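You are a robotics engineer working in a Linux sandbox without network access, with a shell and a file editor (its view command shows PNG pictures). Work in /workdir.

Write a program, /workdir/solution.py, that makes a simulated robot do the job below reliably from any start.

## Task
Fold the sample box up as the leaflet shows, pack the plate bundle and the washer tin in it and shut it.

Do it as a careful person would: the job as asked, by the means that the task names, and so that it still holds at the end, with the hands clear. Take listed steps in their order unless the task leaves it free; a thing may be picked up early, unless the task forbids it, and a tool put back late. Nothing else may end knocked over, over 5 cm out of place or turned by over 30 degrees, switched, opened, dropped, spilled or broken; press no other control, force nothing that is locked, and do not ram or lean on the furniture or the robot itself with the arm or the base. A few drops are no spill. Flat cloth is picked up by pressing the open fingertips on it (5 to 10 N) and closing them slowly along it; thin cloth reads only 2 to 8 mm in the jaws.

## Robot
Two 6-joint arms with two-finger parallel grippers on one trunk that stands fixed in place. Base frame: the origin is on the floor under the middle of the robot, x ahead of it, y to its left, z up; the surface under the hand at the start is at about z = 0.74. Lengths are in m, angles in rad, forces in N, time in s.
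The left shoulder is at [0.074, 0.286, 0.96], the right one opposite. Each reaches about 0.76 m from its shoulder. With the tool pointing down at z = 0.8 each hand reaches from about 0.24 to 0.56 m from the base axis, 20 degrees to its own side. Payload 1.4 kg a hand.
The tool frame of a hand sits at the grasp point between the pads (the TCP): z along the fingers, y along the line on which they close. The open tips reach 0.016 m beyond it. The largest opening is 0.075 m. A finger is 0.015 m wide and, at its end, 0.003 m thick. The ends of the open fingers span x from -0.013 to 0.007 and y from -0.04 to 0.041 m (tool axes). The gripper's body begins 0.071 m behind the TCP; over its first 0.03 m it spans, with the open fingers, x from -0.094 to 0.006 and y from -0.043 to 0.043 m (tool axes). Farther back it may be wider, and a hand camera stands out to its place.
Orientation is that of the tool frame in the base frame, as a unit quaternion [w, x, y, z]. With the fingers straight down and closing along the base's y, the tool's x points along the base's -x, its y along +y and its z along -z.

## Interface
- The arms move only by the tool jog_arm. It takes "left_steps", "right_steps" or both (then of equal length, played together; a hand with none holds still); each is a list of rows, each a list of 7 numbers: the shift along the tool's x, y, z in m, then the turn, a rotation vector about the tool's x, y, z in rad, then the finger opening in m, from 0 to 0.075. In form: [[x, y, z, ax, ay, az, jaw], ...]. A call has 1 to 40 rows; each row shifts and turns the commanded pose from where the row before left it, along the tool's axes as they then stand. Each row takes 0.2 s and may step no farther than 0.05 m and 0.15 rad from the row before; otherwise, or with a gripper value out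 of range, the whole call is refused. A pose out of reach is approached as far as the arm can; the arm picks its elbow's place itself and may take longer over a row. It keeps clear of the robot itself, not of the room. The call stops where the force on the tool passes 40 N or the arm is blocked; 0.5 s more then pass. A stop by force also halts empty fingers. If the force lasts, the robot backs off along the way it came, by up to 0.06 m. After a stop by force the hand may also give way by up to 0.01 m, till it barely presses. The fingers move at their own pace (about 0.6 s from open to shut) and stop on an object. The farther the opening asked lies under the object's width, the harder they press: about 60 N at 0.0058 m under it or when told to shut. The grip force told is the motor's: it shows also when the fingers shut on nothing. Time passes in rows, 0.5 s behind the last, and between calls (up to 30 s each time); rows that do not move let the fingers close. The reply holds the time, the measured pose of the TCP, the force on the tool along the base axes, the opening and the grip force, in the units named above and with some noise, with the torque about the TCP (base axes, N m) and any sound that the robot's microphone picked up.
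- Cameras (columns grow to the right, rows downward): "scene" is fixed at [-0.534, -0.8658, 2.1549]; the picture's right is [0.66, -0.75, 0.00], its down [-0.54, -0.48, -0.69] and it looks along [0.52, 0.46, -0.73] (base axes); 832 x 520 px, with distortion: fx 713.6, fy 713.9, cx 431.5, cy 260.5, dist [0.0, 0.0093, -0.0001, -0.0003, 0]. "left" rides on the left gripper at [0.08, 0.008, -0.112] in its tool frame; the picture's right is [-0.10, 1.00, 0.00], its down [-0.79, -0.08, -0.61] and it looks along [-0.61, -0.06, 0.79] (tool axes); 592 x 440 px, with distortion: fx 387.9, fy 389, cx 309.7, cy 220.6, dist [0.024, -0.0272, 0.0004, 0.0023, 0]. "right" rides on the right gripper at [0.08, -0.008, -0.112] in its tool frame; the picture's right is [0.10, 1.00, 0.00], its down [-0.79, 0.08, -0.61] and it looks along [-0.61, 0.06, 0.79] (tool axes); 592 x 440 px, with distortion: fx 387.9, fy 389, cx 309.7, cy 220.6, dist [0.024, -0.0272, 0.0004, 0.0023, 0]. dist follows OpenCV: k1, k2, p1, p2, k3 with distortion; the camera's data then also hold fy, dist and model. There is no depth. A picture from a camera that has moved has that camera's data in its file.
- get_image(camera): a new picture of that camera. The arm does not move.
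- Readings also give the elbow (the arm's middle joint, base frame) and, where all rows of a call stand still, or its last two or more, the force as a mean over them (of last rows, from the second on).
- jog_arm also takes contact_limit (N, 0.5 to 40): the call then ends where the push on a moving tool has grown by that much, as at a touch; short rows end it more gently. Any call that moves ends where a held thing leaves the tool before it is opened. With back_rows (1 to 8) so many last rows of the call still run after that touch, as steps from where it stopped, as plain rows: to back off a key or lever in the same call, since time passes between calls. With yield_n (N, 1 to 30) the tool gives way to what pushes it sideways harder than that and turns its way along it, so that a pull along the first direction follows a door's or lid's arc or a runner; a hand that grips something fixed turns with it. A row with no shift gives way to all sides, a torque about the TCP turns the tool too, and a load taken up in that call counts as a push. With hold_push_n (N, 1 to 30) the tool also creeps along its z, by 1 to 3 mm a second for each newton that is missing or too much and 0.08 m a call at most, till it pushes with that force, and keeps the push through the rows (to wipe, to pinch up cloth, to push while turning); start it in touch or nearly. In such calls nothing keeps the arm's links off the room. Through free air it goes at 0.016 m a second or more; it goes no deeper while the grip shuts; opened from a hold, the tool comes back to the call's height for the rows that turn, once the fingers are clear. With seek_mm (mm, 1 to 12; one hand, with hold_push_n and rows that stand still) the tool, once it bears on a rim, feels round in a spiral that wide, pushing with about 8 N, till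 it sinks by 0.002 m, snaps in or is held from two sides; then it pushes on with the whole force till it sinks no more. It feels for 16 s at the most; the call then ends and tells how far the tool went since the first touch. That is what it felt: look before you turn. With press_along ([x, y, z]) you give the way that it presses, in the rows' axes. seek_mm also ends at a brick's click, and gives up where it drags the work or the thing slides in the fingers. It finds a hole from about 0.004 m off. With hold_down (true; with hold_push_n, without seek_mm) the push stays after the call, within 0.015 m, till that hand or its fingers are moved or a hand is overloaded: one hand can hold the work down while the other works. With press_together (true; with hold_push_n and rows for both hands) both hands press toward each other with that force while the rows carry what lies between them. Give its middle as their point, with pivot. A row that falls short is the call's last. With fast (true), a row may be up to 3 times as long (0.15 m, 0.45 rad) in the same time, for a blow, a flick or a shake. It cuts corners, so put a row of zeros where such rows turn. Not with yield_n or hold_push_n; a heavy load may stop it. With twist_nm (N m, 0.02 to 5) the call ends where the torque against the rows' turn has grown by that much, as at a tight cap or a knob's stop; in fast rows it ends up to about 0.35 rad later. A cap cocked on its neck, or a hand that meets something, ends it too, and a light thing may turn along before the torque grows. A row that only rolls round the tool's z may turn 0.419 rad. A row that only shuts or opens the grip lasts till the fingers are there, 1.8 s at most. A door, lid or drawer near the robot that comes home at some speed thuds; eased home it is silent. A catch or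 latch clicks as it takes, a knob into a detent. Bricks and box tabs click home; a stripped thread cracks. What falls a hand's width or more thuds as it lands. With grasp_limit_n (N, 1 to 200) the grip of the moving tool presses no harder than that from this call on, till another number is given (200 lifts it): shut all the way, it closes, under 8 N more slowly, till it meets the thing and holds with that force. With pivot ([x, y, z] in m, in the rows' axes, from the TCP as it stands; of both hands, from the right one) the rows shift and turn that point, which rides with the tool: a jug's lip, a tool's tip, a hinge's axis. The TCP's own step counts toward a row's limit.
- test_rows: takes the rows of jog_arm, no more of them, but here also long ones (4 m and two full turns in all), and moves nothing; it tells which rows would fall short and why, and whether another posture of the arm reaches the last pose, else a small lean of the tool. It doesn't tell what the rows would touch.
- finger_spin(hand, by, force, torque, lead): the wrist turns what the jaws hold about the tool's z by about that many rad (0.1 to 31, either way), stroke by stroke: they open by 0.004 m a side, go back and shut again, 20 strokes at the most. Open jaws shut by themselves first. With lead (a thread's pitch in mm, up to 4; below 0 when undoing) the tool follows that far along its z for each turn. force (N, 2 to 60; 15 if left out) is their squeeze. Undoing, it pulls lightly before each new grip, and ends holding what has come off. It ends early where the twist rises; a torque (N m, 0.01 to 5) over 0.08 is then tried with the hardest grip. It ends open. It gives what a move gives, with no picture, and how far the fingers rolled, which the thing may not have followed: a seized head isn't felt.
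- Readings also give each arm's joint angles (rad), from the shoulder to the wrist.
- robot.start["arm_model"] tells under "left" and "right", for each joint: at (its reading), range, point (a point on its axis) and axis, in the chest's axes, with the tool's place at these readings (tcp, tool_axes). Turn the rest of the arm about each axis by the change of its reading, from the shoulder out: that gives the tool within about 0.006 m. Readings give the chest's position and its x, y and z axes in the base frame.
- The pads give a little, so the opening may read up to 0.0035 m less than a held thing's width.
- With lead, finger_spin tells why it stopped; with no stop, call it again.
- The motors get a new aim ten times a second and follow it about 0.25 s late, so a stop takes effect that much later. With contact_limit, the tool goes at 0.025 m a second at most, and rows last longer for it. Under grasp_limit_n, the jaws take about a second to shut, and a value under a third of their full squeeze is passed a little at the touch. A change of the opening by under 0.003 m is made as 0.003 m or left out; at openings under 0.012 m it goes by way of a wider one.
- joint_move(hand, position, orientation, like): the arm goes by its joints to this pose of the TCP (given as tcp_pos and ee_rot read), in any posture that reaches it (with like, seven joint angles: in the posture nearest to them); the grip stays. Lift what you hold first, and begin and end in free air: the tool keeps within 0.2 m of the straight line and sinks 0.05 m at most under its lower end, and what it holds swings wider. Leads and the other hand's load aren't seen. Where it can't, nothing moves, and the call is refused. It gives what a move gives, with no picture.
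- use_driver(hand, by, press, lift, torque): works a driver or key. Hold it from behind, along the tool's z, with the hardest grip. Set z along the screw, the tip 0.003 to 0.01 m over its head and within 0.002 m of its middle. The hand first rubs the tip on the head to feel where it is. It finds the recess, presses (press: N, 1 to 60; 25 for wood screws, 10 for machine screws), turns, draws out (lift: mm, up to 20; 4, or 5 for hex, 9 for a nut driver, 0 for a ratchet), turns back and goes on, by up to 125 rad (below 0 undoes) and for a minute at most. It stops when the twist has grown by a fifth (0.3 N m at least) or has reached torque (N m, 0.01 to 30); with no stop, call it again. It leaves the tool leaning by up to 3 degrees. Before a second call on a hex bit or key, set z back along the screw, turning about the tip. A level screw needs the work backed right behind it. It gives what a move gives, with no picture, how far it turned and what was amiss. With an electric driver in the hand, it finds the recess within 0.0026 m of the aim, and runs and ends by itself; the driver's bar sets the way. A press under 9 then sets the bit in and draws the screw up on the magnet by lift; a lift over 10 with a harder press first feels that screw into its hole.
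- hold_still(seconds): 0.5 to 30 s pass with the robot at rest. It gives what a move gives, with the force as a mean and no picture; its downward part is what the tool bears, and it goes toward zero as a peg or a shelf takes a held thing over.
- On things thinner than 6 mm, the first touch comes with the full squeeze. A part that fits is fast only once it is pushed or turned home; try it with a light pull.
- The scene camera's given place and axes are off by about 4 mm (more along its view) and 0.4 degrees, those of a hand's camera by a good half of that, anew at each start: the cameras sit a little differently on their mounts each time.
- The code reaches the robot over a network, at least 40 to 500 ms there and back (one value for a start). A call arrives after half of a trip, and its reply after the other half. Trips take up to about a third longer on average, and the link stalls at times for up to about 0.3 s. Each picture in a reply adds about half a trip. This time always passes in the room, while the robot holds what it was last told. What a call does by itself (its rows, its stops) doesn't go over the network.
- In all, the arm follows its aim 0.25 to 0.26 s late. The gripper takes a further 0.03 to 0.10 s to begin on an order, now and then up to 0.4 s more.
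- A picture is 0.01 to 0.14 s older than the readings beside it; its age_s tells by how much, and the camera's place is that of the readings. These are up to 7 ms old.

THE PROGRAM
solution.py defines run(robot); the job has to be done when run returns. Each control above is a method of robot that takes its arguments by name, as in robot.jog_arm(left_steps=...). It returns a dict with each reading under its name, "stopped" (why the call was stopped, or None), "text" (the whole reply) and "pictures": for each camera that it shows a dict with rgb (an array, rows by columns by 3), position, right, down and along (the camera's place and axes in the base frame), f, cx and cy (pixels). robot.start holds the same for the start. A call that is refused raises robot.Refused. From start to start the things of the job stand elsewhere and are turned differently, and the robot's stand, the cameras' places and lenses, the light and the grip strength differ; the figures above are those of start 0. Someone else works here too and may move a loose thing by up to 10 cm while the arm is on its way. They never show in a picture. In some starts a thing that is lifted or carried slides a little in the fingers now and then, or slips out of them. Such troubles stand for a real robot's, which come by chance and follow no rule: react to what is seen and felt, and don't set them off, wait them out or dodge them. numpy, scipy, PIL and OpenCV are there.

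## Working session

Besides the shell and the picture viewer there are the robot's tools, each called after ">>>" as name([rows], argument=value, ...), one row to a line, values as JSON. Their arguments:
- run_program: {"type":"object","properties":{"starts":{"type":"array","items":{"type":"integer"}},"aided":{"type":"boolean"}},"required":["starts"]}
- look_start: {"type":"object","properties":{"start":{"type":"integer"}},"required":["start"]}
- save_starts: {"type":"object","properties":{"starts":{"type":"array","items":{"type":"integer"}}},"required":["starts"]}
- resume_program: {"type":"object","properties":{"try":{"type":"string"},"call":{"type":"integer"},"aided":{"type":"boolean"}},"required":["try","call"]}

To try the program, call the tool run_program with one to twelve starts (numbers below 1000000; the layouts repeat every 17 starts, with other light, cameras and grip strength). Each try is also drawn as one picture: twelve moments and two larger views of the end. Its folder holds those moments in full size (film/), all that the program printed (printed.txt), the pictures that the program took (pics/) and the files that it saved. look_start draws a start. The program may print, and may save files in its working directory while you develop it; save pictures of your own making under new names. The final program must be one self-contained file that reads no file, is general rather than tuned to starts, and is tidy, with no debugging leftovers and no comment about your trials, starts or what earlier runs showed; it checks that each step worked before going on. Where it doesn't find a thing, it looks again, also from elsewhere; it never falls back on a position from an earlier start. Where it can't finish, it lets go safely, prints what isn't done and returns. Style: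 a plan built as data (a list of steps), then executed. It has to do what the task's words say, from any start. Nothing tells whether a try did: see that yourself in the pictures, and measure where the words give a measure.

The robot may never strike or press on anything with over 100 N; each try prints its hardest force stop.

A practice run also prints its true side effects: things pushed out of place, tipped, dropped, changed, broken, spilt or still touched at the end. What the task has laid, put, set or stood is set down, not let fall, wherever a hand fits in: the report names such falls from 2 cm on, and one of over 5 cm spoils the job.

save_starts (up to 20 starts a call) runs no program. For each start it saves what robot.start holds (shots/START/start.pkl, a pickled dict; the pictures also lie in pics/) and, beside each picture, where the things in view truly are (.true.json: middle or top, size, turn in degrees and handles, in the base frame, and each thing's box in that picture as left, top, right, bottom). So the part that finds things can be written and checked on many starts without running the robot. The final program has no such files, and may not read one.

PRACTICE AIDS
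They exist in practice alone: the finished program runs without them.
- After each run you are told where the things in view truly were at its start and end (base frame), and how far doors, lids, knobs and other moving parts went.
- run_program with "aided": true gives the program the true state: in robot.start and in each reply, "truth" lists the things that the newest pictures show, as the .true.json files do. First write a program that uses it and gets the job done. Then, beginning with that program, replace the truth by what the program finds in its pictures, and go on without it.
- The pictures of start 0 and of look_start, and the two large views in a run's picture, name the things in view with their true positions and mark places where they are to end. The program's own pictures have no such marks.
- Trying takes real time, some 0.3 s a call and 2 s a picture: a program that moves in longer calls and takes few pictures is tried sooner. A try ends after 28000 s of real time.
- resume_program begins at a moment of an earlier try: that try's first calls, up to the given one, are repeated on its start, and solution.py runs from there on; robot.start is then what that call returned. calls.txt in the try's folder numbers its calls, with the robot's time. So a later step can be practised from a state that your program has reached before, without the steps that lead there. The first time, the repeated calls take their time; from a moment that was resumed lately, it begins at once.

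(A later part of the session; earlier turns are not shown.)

```bash
cd /workdir; cat dev/rig.py dev/plan.py
```

```text
# ---------------------------------------------------------------- moving the arms

MOST_LEAD = 0.1, 0.29
NONE = np.zeros(3)
Aim = namedtuple('Aim', 'pose jaw force at step', defaults=(NONE, END, 0.02))


class Failure(Exception):
    """A step did not work."""


def tips_at(R, point, across=0.0):
    """The tool pose that puts the finger ends (or the point that far across them) there."""
    return pose(R, point - R @ END - R[..., 1] * np.asarray(across)[..., None])


def blend(A, B, share):
    """Poses between A and B; the finger ends go straight."""
    R = A[:3, :3] @ rot(share[:, None] * rotvec(A[:3, :3].T @ B[:3, :3]))
    a, b = apply(A, END), apply(B, END)
    return tips_at(R, a + share[:, None] * (b - a))


def lead(hand, q, force, at):
    """How far the joints must be asked beyond their places for a point of the tool to exert a force, and what share
    of the force they can be asked for."""
    frames = chain(hand, q)
    point = frames[6][..., :3, 3] + (frames[6][..., :3, :3] @ at[..., None])[..., 0]
    extra = torques(frames, point, force) * (1 / STIFFNESS + FLEX)
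    change = fk(hand, q + extra) - frames[6]
    far, turned = np.linalg.norm(change[..., :3, 3], axis=-1), np.linalg.norm(change[..., :3, :3], axis=(-1, -2)) / np.sqrt(2)
    share = 1 / np.maximum(1, np.maximum(far / MOST_LEAD[0], turned / MOST_LEAD[1]))
    return extra * share[..., None], share


class Rig:
    """Moves the soft arms to true poses: it asks for as much more as friction and the wanted force take up."""

    def __init__(self, robot):
        self.robot, self.reading, self.belief = robot, robot.start, Belief(robot.start)
        self.sent = {h: read_pose(robot.start, h) for h in SIDE}
        self.q = {h: self.joints(h) for h in SIDE}
        self.lag = {h: np.zeros(6) for h in SIDE}
        self.jaw = {h: min(0.075, robot.start[h + '_grip_width']) for h in SIDE}
        self.aim = {h: Aim(self.belief.tool(h, self.q[h]), self.jaw[h]) for h in SIDE}
        self.slips = 0

    def joints(self, hand):
        return ik(hand, read_pose(self.reading, hand))[0]

    def load(self, hand):
        """The joint torques with which the arm presses."""
        return STIFFNESS * (ik(hand, self.sent[hand])[0] - self.joints(hand))

    def tool(self, hand):
        return self.belief.tool(hand, self.joints(hand) - FLEX * self.load(hand))

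    def tips(self, hand, at=END):
        return apply(self.tool(hand), at)

    def miss(self, hand):
        """How far the working finger's end is from where it is meant to be."""
        aim = self.aim[hand]
        return self.tips(hand, aim.at) - apply(aim.pose, aim.at)

    def anchor(self, hand):
        """Makes the commanded pose known."""
        T = read_pose(self.reading, hand)
        x, y, z, w = Rotation.from_matrix(T[:3, :3]).as_quat()
        self.reading = self.robot.joint_move(hand=hand, position=T[:3, 3].tolist(), orientation=[w, x, y, z])
        self.sent[hand] = T

    def settle(self):
        """Takes the arms as they stand."""
        for h in SIDE:
            self.anchor(h)
            self.q[h], self.lag[h] = ik(h, self.sent[h])[0], np.zeros(6)
            self.aim[h] = Aim(self.belief.tool(h, self.q[h]), self.jaw[h])

    def commands(self, hand, qs, loads):
        out = []
        for q, extra in zip(qs, lead(hand, qs, loads[:, :3], loads[:, 3:])[0]):
            self.lag[hand] = np.clip(self.lag[hand] + 4 * (q - self.q[hand]), -DEAD_BAND, DEAD_BAND)
            self.q[hand] = q
            out.append(np.clip(q + extra + self.lag[hand], LIMITS[:, 0] + 0.01, LIMITS[:, 1] - 0.01))
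        return fk(hand, np.array(out))

    def send(self, goals, **options):
        """Commands {hand: [(pose, opening)]}, a row or more for each. A stop because a grip lost its hold drops
        the push of both hands; that is taken up again."""
        rows, at = [], {h: self.sent[h] for h in goals}
        for i, goal in enumerate(zip(*goals.values())):
            steps = [as_vector(inv(at[h]) @ T) for h, (T, _) in zip(goals, goal)]
            n = 1 + int(max(max(np.linalg.norm(s[:3]) / 0.045, np.linalg.norm(s[3:]) / 0.14) for s in steps))
            ways = {h: blend(at[h], T, np.arange(1, n + 1) / n) for h, (T, _) in zip(goals, goal)}
            for k in range(n):
                row = {h: as_vector(inv(at[h]) @ ways[h][k]).tolist() + [float(jaw)] for h, (_, jaw) in zip(goals, goal)}
                at = {h: ways[h][k] for h in goals}
                rows.append((i, row, at))
        for first in range(0, len(rows), 40):
            part = rows[first:first + 40]
            self.reading = self.robot.jog_arm(**{h + '_steps': [row[h] for _, row, _ in part] for h in goals}, **options)
            why = self.reading['stopped'] or ('out of reach' if 'out of reach' in self.reading['text'] else None)
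            stop_row = re.search(r'in row (\d+)', why or '')
            i, row, at = part[min(int(stop_row.group(1)), len(part)) - 1 if stop_row else -1]
            for h in goals:
                self.sent[h], self.jaw[h] = at[h], row[h][6]
            if why and 'left the tool' in why:
                self.slips += 1
                rest = {h: [(self.sent[h], self.jaw[h])] * 2 for h in SIDE}
                for h in SIDE:
                    self.anchor(h)
                self.send(rest)
                return self.send({h: goal[i:] for h, goal in goals.items()}, **options)
            if why:
                self.settle()
                raise Failure('an arm was stopped: ' + why)

    def play(self, tracks, **options):
        """Runs {hand: (joint angles, openings, forces with their places)}."""
        self.send({h: list(zip(self.commands(h, qs, forces), jaws)) for h, (qs, jaws, forces) in tracks.items()}, **options)

    def move(self, ways, turn=0.12, **options):
        """Leads the hands through {hand: [aims]} in straight lines, in step with each other."""
        poses, jaws, forces = ({h: [] for h in ways} for _ in range(3))
        for aims in zip(*ways.values()):
            n = 1
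            for h, aim in zip(ways, aims):
                now = self.aim[h]
                n = max(n, np.linalg.norm(apply(aim.pose, END) - apply(now.pose, END)) / aim.step,
                        np.linalg.norm(as_vector(inv(now.pose) @ aim.pose)[3:]) / turn, np.linalg.norm(aim.force - now.force) / 3)
            share = np.arange(1, np.ceil(n) + 1) / np.ceil(n)
            for h, aim in zip(ways, aims):
                now, self.aim[h] = self.aim[h], aim
                poses[h] += list(blend(now.pose, aim.pose, share))
                jaws[h] += list(now.jaw + share * (aim.jaw - now.jaw))
                forces[h] += list(np.linspace(np.r_[now.force, now.at], np.r_[aim.force, aim.at], len(share) + 1)[1:])
        tracks = {}
        for h in ways:
            qs, margin = self.belief.joints(h, np.array(poses[h]))
            if margin.min() < 0:
                raise Failure('the %s hand cannot reach' % h)
            tracks[h] = qs, jaws[h], np.array(forces[h])
        self.play(tracks, **options)

    def grip(self, hand, jaw, rows=3, **options):
        """Opens or shuts the fingers where they stand."""
        self.aim[hand] = self.aim[hand]._replace(jaw=jaw)
        self.send({hand: [(self.sent[hand], jaw)] * rows}, **options)
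        return self.reading[hand + '_grip_width']

    def swing(self, hand, postures, aim):
        """Leads a hand by its joints through these postures, the last of which is the aim's."""
        qs = [self.q[hand]]
        for q in postures:
            qs += list(np.linspace(qs[-1], q, 2 + int(np.abs((q - qs[-1]) * [1.4, 1.4, 1.4, 1, 1, 1]).max() / 0.12))[1:])
        self.play({hand: (np.array(qs[1:]), [aim.jaw] * len(qs), np.zeros((len(qs) - 1, 6)))})
        self.aim[hand] = aim


# ---------------------------------------------------------------- choosing how to hold the hands, and how to get there

Key = namedtuple('Key', 'point jaw force finger tilt angles step', defaults=(NONE, NONE, NONE, {}, 0.02))
Key.__doc__ = """A moment of a stroke, in the box's frame: where the finger on the side `finger` ends (or the middle between
both), the force exerted, a turn added to the hand's stance, and the creases that differ from now."""
Stroke = namedtuple('Stroke', 'keys stances costs touches', defaults=((),))


def stances(closing, leans, swivels=(0,), cants=(0,)):
    """Tool orientations that close along a level way: leaning in the fingers' plane, swivelled about the
    upright and canted sideways, each either way round, with how far they are from upright."""
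    found, costs = [], []
    for way in (1, -1):
        for lean in leans:
            for swivel in swivels:
                for cant in cants:
                    found.append(rot(swivel * Z) @ frame(-Z, np.cross(Z, closing) * way) @ rot(lean * Y) @ rot(cant * X))
                    costs.append(0.5 * lean ** 2 + 2 * cant ** 2 + (8 * swivel ** 2 if len(swivels) < 8 else 0))
    return np.array(found), np.array(costs)


def key_across(stance, key):
    return key.jaw / 2 * np.sign(stance[..., 1] @ key.finger)


def key_pose(box, stance, key):
    R = rot(key.tilt) @ stance
    return box @ tips_at(R, key.point + np.maximum(0.008 * R[..., 2:, 0], -0.002 * R[..., 2:, 0]) * Z, key_across(stance, key))


def strain(gap, wanted):
    return 3 * np.maximum(0, 1 - gap / wanted) ** 2 + 100 * (gap < 0)


class Planner:
    """Knows what stands in the arms' way."""

    def __init__(self, rig):
        self.rig, self.belief = rig, rig.belief
        self.angles = dict.fromkeys(CREASES, 0.0)
        self.obstacles = {}

    def room_gap(self, balls):
        gaps = [block_gaps(balls, T, half).min(-1) for T, half in self.obstacles.values()]
        return np.min(gaps + [trunk_gap(balls) - 0.008], 0)

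    def box_gap(self, balls, angles, touches=()):
        """The gap to table and box; the finger ends may touch, and whole fingers the panels named."""
        n = len(FINGER)
        index = np.arange(balls.shape[-2])
        ends = (index < 2 * n) & (FINGER[index % n, 2] > -0.004) & bool(touches)
        gap = (balls[..., ~ends, 2] - balls[..., ~ends, 3] - TABLE).min(-1)
        low = (balls[..., 2] - balls[..., 3]).reshape(-1, len(index)).min(0)
        for name, (T, half) in zip(PANELS, panel_blocks(self.belief.box(), {**self.angles, **angles})):
            used = ~(index < 2 * n if name in touches else ends) & (low < T[2, 3] + np.abs(T[2, :3]) @ half + 0.03)
            if used.any():
                gap = np.minimum(gap, block_gaps(balls[..., used, :], T, half).min(-1))
        return gap

    def resting(self, hand):
        return arm_balls(hand, self.rig.q[hand], self.rig.aim[hand].jaw)

    def rate(self, hand, stroke, box, keep=40):
        """The best stances for a stroke, with their costs and the arm's shape at each key."""
        q, margin = self.belief.joints(hand, np.stack([key_pose(box, stroke.stances, k) for k in stroke.keys], 1))
        extra, share = lead(hand, q, np.array([box[:3, :3] @ k.force for k in stroke.keys]), END)
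        asked = q + extra
        spare = np.minimum(asked - LIMITS[:, 0], LIMITS[:, 1] - asked).min(-1)
        cost = stroke.costs + 8 * (1 - share.min(1)) ** 2 + strain(np.minimum(margin, spare + 0.1).min(1) - 0.04, 0.2)
        fit = np.argsort(cost)[:6 * keep]
        q, asked, cost, shapes = q[fit], asked[fit], cost[fit], []
        room = box_room = 1.0
        for i, key in enumerate(stroke.keys):
            balls, ahead = arm_balls(hand, q[:, i], key.jaw), arm_balls(hand, asked[:, i], key.jaw)
            room = np.minimum(room, np.minimum(self.room_gap(balls), trunk_gap(ahead) - 0.006))
            box_room = np.minimum(box_room, self.box_gap(balls, key.angles, stroke.touches))
            shapes.append(np.stack([balls, ahead], 1))
        cost = cost + strain(room, 0.025) + strain(box_room, 0.008)
        best = np.argsort(cost)[:keep]
        return stroke.stances[fit[best]], cost[best], np.concatenate(shapes, 1)[best]

    def choose(self, strokes, box=None, together=False):
        """The cost and the stances of {hand: stroke}; the second hand, if any, stays at its last key."""
        box = self.belief.box() if box is None else box
        (hand, stroke), *rest = strokes.items()
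        found, costs, shapes = self.rate(hand, stroke, box)
        if not rest:
            costs = costs + strain(ball_gap(shapes, self.resting(OTHER[hand])).min(-1), 0.03)
            return costs.min(), {hand: found[costs.argmin()]}
        others, other_costs, other_shapes = self.rate(*rest[0], box, 80)
        sums = costs[:, None] + other_costs
        best = np.inf, None
        for i, j in zip(*np.unravel_index(np.argsort(sums, None), sums.shape)):
            if sums[i, j] >= min(best[0], 100) and best[1]:
                break
            gap = ball_gap(shapes[i], other_shapes[j]).min() if together else min(ball_gap(shapes[i], other_shapes[j, k]).min() for k in (-2, -1))
            if sums[i, j] + strain(gap, 0.03) < best[0]:
                best = sums[i, j] + strain(gap, 0.03), {hand: found[i], OTHER[hand]: others[j]}
        return best

    def path_gap(self, hand, qs, jaw):
        balls = arm_balls(hand, qs, jaw)
        return np.minimum(np.minimum(self.room_gap(balls), self.box_gap(balls, {})), ball_gap(balls, self.resting(OTHER[hand])))

    def route(self, hand, goal, jaw):
        """Joint angles that lead clear of everything to the goal: straight, or by way of a posture between."""
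        start, jaw = self.rig.q[hand], max(jaw, self.rig.aim[hand].jaw)
        if ball_gap(arm_balls(hand, goal, jaw), self.resting(OTHER[hand])) < 0.012:
            raise Failure('the other arm is in the way')
        wanted = np.minimum(0.025, 0.8 * self.path_gap(hand, np.array([start, goal]), jaw))
        share = np.linspace(0, 1, 15)
        needed = np.interp(share, [0, 0.25, 0.75, 1], [wanted[0], 0.025, 0.025, wanted[1]]) - 0.002
        if (self.path_gap(hand, start + share[:, None] * (goal - start), jaw) > needed).all():
            return [goal]
        rng, best = np.random.default_rng(0), (-np.inf, None)
        for spread in (0.15, 0.25, 0.35, 0.5, 0.7):
            vias = (start + goal) / 2 + spread * (rng.normal(size=(40, 6)) * [0.7, 0.7, 0.7, 1, 0.7, 0.7] + [0, -1, 0, 0, 0, 0])
            vias = np.clip(vias, LIMITS[:, 0] + 0.15, LIMITS[:, 1] - 0.15)
            vias = vias[ik(hand, fk(hand, vias))[1] > 0.1]
            fine = np.linspace(0, 1, 25)[:, None]
            paths = start + np.minimum(2 * fine, 1) * (vias[:, None] - start) + np.maximum(2 * fine - 1, 0) * (goal - vias[:, None])
            slack = (self.path_gap(hand, paths, jaw) - np.interp(fine[:, 0], share, needed)).min(1)
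            best = max(best, (slack.max(), vias[slack.argmax()]), key=lambda b: b[0])
            if best[0] > 0:
                break
        if best[0] < -0.012:
            raise Failure('the %s hand finds no free way' % hand)
        return [best[1], goal]

    def travel(self, hand, aim):
        self.rig.swing(hand, self.route(hand, self.belief.joints(hand, aim.pose)[0], aim.jaw), aim)

    def aims(self, stance, keys):
        box = self.belief.box()
        return [Aim(key_pose(box, stance, k), k.jaw, box[:3, :3] @ k.force, END + key_across(stance, k) * Y, k.step) for k in keys]
```

```bash
cd /workdir; cat dev/fold.py dev/ops.py
```

```text
def on_panel(pl, name, along, out, depth=0.0, angles={}):
    """A point given from a crease's middle (depth: toward the inner face), with some creases at other angles."""
    p = PANELS[name]
    return apply(panel_poses({**pl.angles, **angles})[name], p.hinge + along * crease_axis(name) + out * p.out + depth * Z)

def panel_axes(pl, name, angles={}):
    R = panel_poses({**pl.angles, **angles})[name][:3, :3]
    return R @ crease_axis(name), R @ PANELS[name].out, R @ Z

def width(name):
    p = PANELS[name]
    return 0.057 if name == 'inner wall' else ((p.outline - p.hinge[:2]) @ p.out[:2]).max()

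LEANS = np.arange(-0.7, 0.75, 0.1)
MOMENT = 0.2

SLOW = 0.0035

def landing(key, height=0.07):
    """Keys that set the fingers down gently at a key."""
    free = key._replace(force=NONE)
    return [free._replace(point=key.point + height * Z), free._replace(point=key.point + 0.01 * Z), free._replace(step=SLOW), key]

def edge_stances(out, swivels=(-0.1, 0, 0.1)):
    found, costs = stances(out, LEANS, swivels)
    return found, costs + 30 * np.maximum(0, found[:, 2, 0] - 0.35)

def hold_stroke(point, force=22, on='base', jaw=0.05, angles={}):
    keys = landing(Key(point, jaw, -force * Z))
    return Stroke(keys[:-1] + [keys[-1]._replace(angles=angles)], *stances(X, LEANS, np.arange(0, 3.1, 0.2)), (on,))

def upright_stroke(pl, name, along, force=14):
    """Pinches a wall, sets it upright and presses the box down by it."""
    shape = {name: 90}; point = on_panel(pl, name, along, width(name) - 0.022, 0, shape)
    keys = [Key(point + 0.065 * Z, 0.06), Key(point, 0.06), Key(point, 0.03), Key(point, 0.015), Key(point, 0.001, angles=shape), Key(point, 0.001, angles=shape),
            Key(point, 0.001, -force * Z, angles=shape)]
    return Stroke(keys, *stances(PANELS[name].out, LEANS), (name,))

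def lift_keys(pl, name, along, shape, end, push, lift, lean, jaw, side, follow=0.0):
    axis, out = crease_axis(name), PANELS[name].out; L = width(name)
    sink = on_panel(pl, name, along, L, -0.0015, shape(0))[2]
    def key(a, r, force, step=0.005):
        return Key(on_panel(pl, name, along, r, -0.0015, shape(a)) - sink * Z, jaw, force, side * out, (follow * np.radians(a) - lean) * axis, shape(a), step)
    def load(a, share):
        _, o, n = panel_axes(pl, name, shape(a)); return -push * o + lift * share * n
    keys = landing(key(0, L + 0.009, -3 * Z, 0.02)) + [key(0, L, -2 * Z - push * out)]
    keys += [key(s * end, L, load(s * end, min(1, 2.5 * s)), step) for s, step in ((0.1, 0.003), (0.4, 0.006), (0.7, 0.006), (1, 0.006))]
    keys += [key(0.7 * end, L, load(0.7 * end, 0.3), 0.012), key(0.4 * end, L, load(0.4 * end, 0), 0.012), key(0.35 * end, L + 0.015, NONE, 0.012)]
    return keys + [keys[-1]._replace(point=keys[-1].point + 0.05 * Z)]

def pry_strokes(pl, name, edge, along, end=35):
    """Holds a narrow panel down and lifts the rest of the blank by the opposite edge."""
    shape = lambda a: {name: a, 'held': name}
    keys = lift_keys(pl, edge, along, shape, end, 6, 2.0, 0.15, 0.045, 1, 0.6)
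    lifter = Stroke(keys, *edge_stances(PANELS[edge].out), (edge, PANELS[edge].parent))
    return lifter, hold_stroke(on_panel(pl, name, -along, 0.021, 0.0015, shape(0)), 22, name, 0.03, shape(end))

def hoist_strokes(pl, name, handle, along, spot, end=48):
    """Holds a panel down and lifts the rest of the blank by a panel that stands up."""
    shape = lambda a: {name: a, 'held': name}
    thick = 0.0096 if handle == 'front wall' else CARD
    def grip(a, depth=0.024): return on_panel(pl, handle, along, width(handle) - depth, (thick - CARD) / 2, shape(a))
    def key(a, jaw, share=0.0, depth=0.024, step=0.008):
        way = (grip(a + 1) - grip(a)) / np.radians(1)
        turn = panel_poses({**pl.angles, **shape(a)})[handle][:3, :3] @ rot(-np.pi / 2 * crease_axis(handle))
        return Key(grip(a, depth), jaw, share * (0.25 * way / (way @ way) + 0.4 * Z), NONE, rotvec(turn), shape(a), step)
    shut = thick - 0.002
    keys = [key(0, 0.04, depth=-0.04, step=0.02), key(0, 0.04, step=0.02)] + [key(0, shut)] * 3
    keys += [key(s * end, shut, share) for s, share in ((0.35, 1), (0.7, 1), (1, 0.7), (0.65, 0.3), (0.3, 0))]
    keys += [key(0.3 * end, 0.04), key(0.3 * end, 0.04), key(0.3 * end, 0.04, depth=-0.04, step=0.02)]
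    lifter = Stroke(keys, *stances(PANELS[handle].out, LEANS), (handle, 'wall top', 'inner wall'))
    return lifter, hold_stroke(on_panel(pl, name, *spot, 0.0015, shape(0)), 20, name, 0.03, shape(end))

def sweep_keys(pl, name, along, shape, angles, lever, lean, jaws, side):
    axis, out = crease_axis(name), PANELS[name].out; L = width(name); keys = []
    for i, a in enumerate(angles):
        _, o, n = panel_axes(pl, name, shape(a)); slope = np.arctan2(o[2], o @ out) % (2 * np.pi)
        edge = on_panel(pl, name, along, L, -0.0015, shape(a))
        tilt = np.interp(slope, [1.6, 2.2], [lean, 0])
        overlap = np.interp(slope, [0.4, 1.0, 1.6], [0.008, 0.015, 0.013])
        way = -o if slope + tilt > np.pi / 2 else rot(-tilt * axis) @ -Z
        lift = (0.1 + 0.12 * a / 135) / lever
        push = np.interp(slope, [0.6, 1.3], [0.2 / lever, 0])
        key = Key(np.maximum(edge + overlap * way, [-1, -1, 0]), np.interp(a, *jaws), -push * o + lift * n, side * out, -tilt * axis, shape(a), 0.007)
        if i == 0:
            low = key.point * [1, 1, 0]
            keys += landing(key._replace(point=low + 0.012 * out, force=-2 * Z, step=0.02))
            key = key._replace(point=low, force=-Z - push * out, step=0.005)
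        keys.append(key)
    return keys

def panel_stroke(pl, name, along, end, start):
    keys = sweep_keys(pl, name, along, lambda a: {name: a}, [start] + list(np.linspace(max(20, start + 10), end, 11)), width(name), 0.2, ([70, 125], [0.045, 0.02]), 1)
    return Stroke(keys, *edge_stances(PANELS[name].out), (name, PANELS[name].parent))

def ear_stroke(pl, name, end=150):
    axis, _, inward = panel_axes(pl, name, {name: 0}); upward = np.sign(axis[2])
    def key(a, F, depth=-0.0055, dz=0):
        point = on_panel(pl, name, -0.017 * upward, 0.043, depth, {name: a}); point[2] = min(point[2], 0.016) + dz
        return Key(point, 0.0, F * panel_axes(pl, name, {name: a})[2] * [1, 1, 0], NONE, np.radians(np.clip(a, 0, 120) - 90) * 0.85 * upward * Z, {name: a}, 0.01)
    a0 = min(pl.angles[name], 90)
    keys = [key(a0, 0, -0.028, 0.06), key(a0, 0, -0.028)] + [key(a, 3.0 if a < 45 else 1.2) for a in np.linspace(a0 + 10, end, 9)]
    keys += [key(end * 0.58, 0, -0.014), key(end * 0.58, 0, -0.014, 0.06)]
    found, costs = stances(X, [-0.3, -0.15, 0, 0.15, 0.3], (-0.4, -0.2, 0, 0.2, 0.4), [-0.15, 0, 0.15])
    ahead = found[:, :, 0] @ PANELS[name].out < 0
    costs = costs + 6 * np.maximum(0, -(rot(keys[0].tilt) @ found)[:, :, 2] @ (inward * [1, 1, 0]))
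    return Stroke(keys, found[ahead], costs[ahead], (name, PANELS[name].parent))

def front_shape(a):
    bend = max(a - 90, 0) / 2
    return {'front wall': a - 2 * bend, 'wall top': bend, 'inner wall': bend}

FRONT = ('inner wall', 'wall top', 'front wall', 'left front ear', 'right front ear')

def front_stroke(pl, way):
    name = 'inner wall'; out = PANELS[name].out; shape = front_shape; along = -0.042 * way
    keys = sweep_keys(pl, name, along, shape, [10, 22, 35, 50, 65, 80, 90], 0.117, 0.45, ([25, 80], [0, 0.055]), -1)
    def roll(a, F, jaw=None):
        p = on_panel(pl, name, along, 0.037, -0.0015, shape(a)); p[2] = max(p[2], 0.03)
        return Key(p, jaw or p[1] + 0.088, np.array(F, float), -out, NONE, shape(a), 0.007)
    keys += [roll(120, (0, 3, -1.7), 0.055), roll(140, (0, 2.4, -3), 0.055), roll(160, (0, 1.5, -4.2), 0.055), roll(180, (0, 0, -5.5), 0.055)]
    keys += [roll(200, (0, -1, -5.5)), roll(220, (0, -1, -4)), roll(240, (0, -1, -2)), roll(255, (0, 0, 0))]
    found, costs = stances(out, (-0.42, 0.42), (-0.08, 0, 0.08))
    used = (found[:, 2, 0] > 0) & (found[:, 0, 0] * way > 0)
    return Stroke(keys, found[used], costs[used], FRONT)

def pair(pl, options, box=None, quiet=False):
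    """options: [(hand, stroke, hold)]"""
    t = time.time(); best = (np.inf,)
    for h, st, hs in options:
        cost, R = pl.choose({h: st, OTHER[h]: hs}, box)
        if cost < best[0]: best = cost, h, st, hs, R
    cost, h, st, hs, R = best; o = OTHER[h]
    if quiet: return cost
    print('pair', h, 'cost %.2f' % cost, R[h][:, 2], R[h][:, 0], 'hold', hs.keys[-1].point * 1000, R[o][:, 2], R[o][:, 0], 'time %.1f' % (time.time() - t))
    if cost > 100: raise Failure('no stance')
    return h, o, st, pl.aims(R[h], st.keys), pl.aims(R[o], hs.keys)


def lid_shape(a): return {'back wall': min(a, 90), 'lid': max(a - 90, 0)}

def raise_stroke(pl, wing, end=50):
    along = 0.0 * crease_axis(wing)[1]
    def grip(a, depth=0.022): return on_panel(pl, wing, along, width(wing) - depth, 0, {**lid_shape(a), wing: 95})
    def key(a, jaw, share=0.0, depth=0.022, step=0.012):
        way = (grip(a + 1) - grip(a)) / np.radians(1)
        cant = 0.087 * crease_axis(wing)
        return Key(grip(a, depth), jaw, share * 0.25 * way / (way @ way), NONE, rotvec(rot(np.radians(a - 25) * crease_axis('lid')) @ rot(cant)), {**lid_shape(a), wing: 95}, step)
    keys = [key(0, 0.075, depth=-0.04, step=0.02), key(0, 0.075, step=0.02)] + [key(0, 0.03), key(0, 0.001), key(0, 0.001)]
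    keys += [key(a, 0.001, 1) for a in np.linspace(12, end, 4)] + [key(a, 0.001) for a in (0.7 * end, 0.45 * end)]
    keys += [key(0.45 * end, 0.04), key(0.45 * end, 0.075), key(0.45 * end, 0.075, depth=-0.04, step=0.02)]
    return Stroke(keys, *stances(PANELS[wing].out, LEANS), (wing,))

def front_hold(pl, along, force=8, angles={}):
    point = on_panel(pl, 'front wall', along, width('front wall') - 0.022, 0.0033)
    keys = [Key(point + 0.065 * Z, 0.04), Key(point, 0.04), Key(point, 0.02), Key(point, 0.007), Key(point, 0.007), Key(point, 0.007, -force * Z, angles=angles)]
    return Stroke(keys, *stances(Y, LEANS), FRONT)

def shut_stroke(pl, end=130):
    keys = []; a0 = pl.angles['back wall'] + pl.angles['lid']
    for i, a in enumerate(np.r_[a0, np.linspace(a0 + 10, end, 10)]):
        shape = lid_shape(a); _, o, n = panel_axes(pl, 'lid', shape)
        edge = on_panel(pl, 'lid', 0, width('lid') + 0.0015, -0.0015, shape)
        tilt = np.interp(a, [90, 130], [0.3, 0]) ; way = -o if np.radians(a) + tilt > np.pi / 2 else rot(-tilt * X) @ -Z
        key = Key(edge + 0.022 * way + 0.003 * Y * (a < 150), 0.0, np.interp(a, [80, 100, 150], [0.8, 1.6, 1.0]) * n - np.interp(a, [30, 70], [1.5, 0]) * o, NONE, -tilt * X, shape, 0.012)
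        if i == 0:
            keys += [key._replace(point=key.point + 0.02 * Y + z * Z, force=NONE, angles={}, step=0.02) for z in (0.09, 0)]
        keys.append(key)
    keys += [k._replace(force=NONE) for k in keys[-3:4:-2]]
    keys += [keys[-1]._replace(point=keys[-1].point + [0, 0.04, 0.02], angles={'back wall': 50, 'lid': 22})]
    return Stroke(keys, *stances(Y, LEANS, (-0.2, 0, 0.2)), ('lid', 'flap'))

def pokes(way, slopes, sideways=(-0.5, -0.25, 0, 0.25, 0.5)):
    """Orientations that point along a level way, this far from straight down, turned to the side and rolled."""
    grid = np.array([(s, w, r) for s in slopes for w in sideways for r in np.arange(0, 6.28, 0.5236)])
    z = np.sin(grid[:, :1]) * (rot(grid[:, 1:2] * Z) @ way) - np.cos(grid[:, :1]) * Z
    return frame(z, Z) @ rot(grid[:, 2:] * Z), (grid[:, 0] - np.mean(slopes)) ** 2 + 0.5 * grid[:, 1] ** 2

def prop_stroke(pl):
    def key(a, force, away=0.0):
        shape = {'back wall': a}; n = panel_axes(pl, 'back wall', shape)[2]
        return Key(on_panel(pl, 'back wall', 0, 0.044, -0.003, shape) + away * Y, 0.0, force * n, NONE, NONE, shape, 0.01)
    a0 = pl.angles['back wall']; first = key(a0, 0, 0.05)._replace(step=0.02)
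    keys = [first._replace(point=first.point + [0, 0.04, 0.05]), first, key(a0, 0, 0.005)] + [key(a, f) for a, f in zip(np.linspace(a0, 92, 4)[1:], (2, 2.5, 3))]
    return Stroke(keys, *pokes(-Y, (0.8, 0.95, 1.1)), ('base',))

def tuck_stroke(pl):
    l0, f0 = pl.angles['lid'], pl.angles['flap']
    def key(lid, flap, push, away=0.0):
        shape = {'back wall': 90, 'lid': lid, 'flap': flap}; n = panel_axes(pl, 'flap', shape)[2]
        return Key(on_panel(pl, 'flap', 0, 0.028, -0.0035 - away, shape), 0.0, push * n, NONE, NONE, shape, 0.01)
    keys = [key(l0, f0, 0, 0.045)._replace(step=0.02), key(l0, f0, 0, 0.005)]
    keys += [key(l0 + (79 - l0) * s, f0 + (107 - f0) * t, push) for s, t, push in ((0.12, 0.2, 1.5), (0.27, 0.5, 3), (0.42, 0.8, 4.2), (0.57, 1, 5), (0.72, 1, 5), (0.86, 1, 5), (1, 1, 5))]
    last = keys[-1]._replace(force=NONE, angles={'back wall': 90, 'lid': 79, 'flap': 96})
    keys += [last._replace(point=last.point + [0, -0.012, 0.01]), last._replace(point=last.point + [0, -0.025, 0.05])]
    top = np.array([0, -0.05, 0.0595]); shut = {'back wall': 90, 'lid': 90, 'flap': 90}
    keys += [last._replace(point=top + 0.05 * Z), Key(top, 0.0, -3 * Z, NONE, NONE, shut, 0.006), Key(top, 0.0, -10 * Z, NONE, NONE, shut), Key(top, 0.0, NONE, NONE, NONE, shut), Key(top + 0.07 * Z, 0.0, NONE, NONE, NONE, shut)]
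    return Stroke(keys, *pokes(Y, (0.7, 0.8, 0.9), (-0.3, 0, 0.3)), ('base',))

def shifted(aims, d): return [a._replace(pose=pose(p=d) @ a.pose) for a in aims]

def touch_down(rig, h, aims, rest):
    """Sets the fingers down; returns the further aims, moved to the height that was felt."""
    rig.move({h: aims}); dz = rig.miss(h)[2]; print('  down %s %.1f' % (h[0], dz * 1000))
    return shifted(rest, np.clip(dz, -0.004, 0.004) * Z)

def let_go(rig, o, H):
    rig.move({o: [H[2], H[0]]})

def where(rig, h, label=''):
    B = inv(rig.belief.box()); a = rig.aim[h]
    print('  %.0fs' % rig.reading['time'], label, h[0], 'aim', apply(B @ a.pose, a.at) * 1000, 'miss', B[:3, :3] @ rig.miss(h) * 1000, 'F', B[:3, :3] @ rig.reading[h + '_contact_force'], 'w %.1f' % (rig.reading[h + '_grip_width'] * 1000), 'lag %.0fmm %.0fdeg' % tuple(np.linalg.norm(as_vector(inv(rig.sent[h]) @ read_pose(rig.reading, h)).reshape(2, 3), axis=1) * [1000, 57.3]))

def drag(pl, goal, spots={'left': (0, -0.06), 'right': (0, 0.22)}, N=9):
    rig = pl.rig; M = inv(rig.belief.box()) @ rig.belief.box(np.array(goal)); st = {}
    for h, p in spots.items():
        p = np.r_[p, CARD]; d = apply(M, p) - p; d = d * 1.15 + 0.003 * unit(d); t = rotvec(M[:3, :3])
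        keys = landing(Key(p, 0.05, -N * Z))
        keys += [Key(p + d * s, 0.05, -N * Z + 0.55 * N * unit(d) * f, tilt=t * s, step=0.008) for s, f in ((0, 1), (1, 1), (1, 0))] + [Key(p + d + z * Z, 0.05, tilt=t) for z in (0.004, 0.07)]
        st[h] = Stroke(keys, *stances(X, LEANS, np.arange(0, 3.1, 0.3)), ('base',))
    cost, R = pl.choose(st); A = {h: pl.aims(R[h], st[h].keys) for h in st}; print('drag cost %.2f' % cost)
    for h in A: pl.travel(h, A[h][0])
    rig.move({h: A[h][1:4] for h in A}); rig.move({h: A[h][4:] for h in A}); sync(pl, ('scene',), 'dragged'); print('  left', (np.array(goal) - rig.belief.x[:3]) * [1000, 1000, 57.3])

def take_places(pl, h, o, A, H):
    rig = pl.rig
    try: pl.travel(h, A[0]); pl.travel(o, H[0])
    except Failure:
        try: print('  other first'); pl.travel(o, H[0]); pl.travel(h, A[0])
        except Failure: print('  via park'); pl.travel(o, PARK[o]); pl.travel(h, A[0]); pl.travel(o, H[0])
    rig.move({o: H[1:]}); where(rig, o, 'hold')

def pry(pl, options):
    rig = pl.rig; print('--- pry')
    h, o, st, A, H = pair(pl, options); take_places(pl, h, o, A, H)
    A = touch_down(rig, h, A[1:4], A); rig.move({h: A[4:5]}); where(rig, h, 'edge')
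    rig.move({h: A[5:9]}); where(rig, h, 'up'); peek(rig); rig.robot.hold_still(seconds=7)
    rig.move({h: A[9:]}); let_go(rig, o, H); sync(pl, (h, o, 'scene'), 'free')

def peek(rig, cam='scene'): print('   #%d' % (rig.robot.n + 1), {short(k): v['now'] for k, v in things(rig.robot.get_image(camera=cam)).items() if abs(v.get('now', 0)) > 1.5 and k.startswith('sample')})

def hoist(pl, name, grips):
    rig = pl.rig; print('--- hoist', name)
    h, o, st, A, H = pair(pl, [(h, *hoist_strokes(pl, name, *g)) for h in SIDE for g in grips]); take_places(pl, h, o, A, H)
    rig.move({h: A[1:5]}); where(rig, h, 'grip %.1f' % rig.reading[h + '_finger_force'])
    rig.move({h: A[5:8]}); where(rig, h, 'up'); peek(rig); rig.robot.hold_still(seconds=7)
    rig.move({h: A[8:]}); let_go(rig, o, H); sync(pl, (h, o, 'scene'), 'free')

def fold_panel(pl, h, name, along, end, spots, hold=2, probe=()):
    rig = pl.rig; print('---', name); st = panel_stroke(pl, name, along, end, min(pl.angles[name], 40))
    h, o, st, A, H = pair(pl, [(h, st, hold_stroke(np.array([x, y, CARD]), on=on, angles={name: end})) for x, y, on in spots]); take_places(pl, h, o, A, H)
    A = touch_down(rig, h, A[1:4], A); i = 4
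    for j in [4 + k for k in probe] + [len(A) - 1]:
        rig.move({h: A[i:j + 1]}); where(rig, h); sync(pl, (h,), 'want %.0f' % st.keys[j].angles[name]); i = j + 1
    rig.robot.hold_still(seconds=hold)
    back = [a._replace(force=NONE) for a in A[-2:-4:-1]]
    rig.move({h: back + [back[-1]._replace(pose=up(back[-1].pose, 0.06))]}); let_go(rig, o, H); sync(pl, (h, 'scene'), 'free')

def fold_ear(pl, h, name, spot, on, hold=2):
    rig = pl.rig; print('---', name)
    h, o, st, A, H = pair(pl, [(h, ear_stroke(pl, name), hold_stroke(np.array(spot), 12, on))]); take_places(pl, h, o, A, H)
    rig.move({h: A[1:5]}); where(rig, h); peek(rig, h); rig.move({h: A[5:-2]}); rig.robot.hold_still(seconds=hold); where(rig, h); peek(rig, h)
    rig.move({h: A[-2:]}); let_go(rig, o, H); sync(pl, (h, 'scene'), 'free')

def unpinch(rig, o):
    a = rig.aim[o]._replace(force=NONE); rig.move({o: [a]}); rig.grip(o, 0.04); a = a._replace(jaw=0.04); rig.move({o: [a._replace(pose=up(a.pose, 0.065))]})

def roll_front(pl, h='left'):
    rig = pl.rig; print('--- roll')
    h, o, st, A, H = pair(pl, [(h, front_stroke(pl, way), upright_stroke(pl, 'left side', 0.045, 10)) for way in (1, -1)]); take_places(pl, h, o, A, H)
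    A = touch_down(rig, h, A[1:4], A); rig.move({h: A[4:11]}); pk(rig, h, 'up'); rig.move({h: A[11:14]}); pk(rig, h, 'over'); save(rig)
    unpinch(rig, o); sync(pl, (h,))
    side = upright_stroke(pl, 'right side', -0.045, 12); cost, R = pl.choose({o: side}); print('cost', cost); H = pl.aims(R[o], side.keys)
    pl.travel(o, H[0]); rig.move({o: H[1:]}); pk(rig, h, 'held'); save(rig)
    for a in A[14:]: rig.move({h: [a]}); pk(rig, h, '')
    save(rig); rig.grip(h, 0.0, 8, grasp_limit_n=12); pk(rig, h, 'light')
    a = A[-1]; T = pose(p=rig.tips(h) - apply(a.pose, END)) @ a.pose; T = up(T, TABLE + 0.058 - apply(T, HEEL)[2])
    for F in (3, 10, 17, 24): rig.move({h: [Aim(T, 0.0, -F * Z, HEEL, 0.005)]}); pk(rig, h, 'press')
    save(rig); rig.move({h: [Aim(T, 0.0, NONE, HEEL)]}); rig.grip(h, 0.03, 5); pk(rig, h, 'open'); save(rig)
def nudge(pl, h, name, along):
    rig = pl.rig; st = upright_stroke(pl, name, along, 0); cost, R = pl.choose({h: st}); A = pl.aims(R[h], st.keys); print('nudge cost %.2f' % cost)
    pl.travel(h, A[0]); rig.move({h: A[1:]}); where(rig, h); peek(rig, h); rig.move({h: [A[2], A[1], A[0]]}); sync(pl, (h, 'scene'))

def pk(rig, h, label):
    t = things(rig.robot.get_image(camera=h)); B = inv(rig.belief.box()); a = rig.aim[h]
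    print('#%d' % rig.robot.n, label, apply(B, rig.tips(h, a.at)) * 1000, 'F', B[:3, :3] @ rig.reading[h + '_contact_force'], 'w%.0f' % (1000 * rig.reading[h + '_grip_width']), [t.get(tname(n), {}).get('now') for n in WATCH], 'grip %.0f' % rig.reading[h + '_finger_force'])
WATCH = ['front wall', 'wall top', 'inner wall', 'left side', 'right side']
def pq(rig, h, label=''):
    B = inv(rig.belief.box()); t = things(rig.robot.get_image(camera='scene')); t.update(things(rig.robot.get_image(camera=h)))
    print('#%d' % rig.robot.n, label, apply(B, rig.tips(h)) * 1000, 'miss', B[:3, :3] @ rig.miss(h) * 1000, 'F', B[:3, :3] @ rig.reading[h + '_contact_force'], [t.get(tname(n), {}).get('now') for n in WATCH], t.get('sample box', {}).get('tilt'))
```

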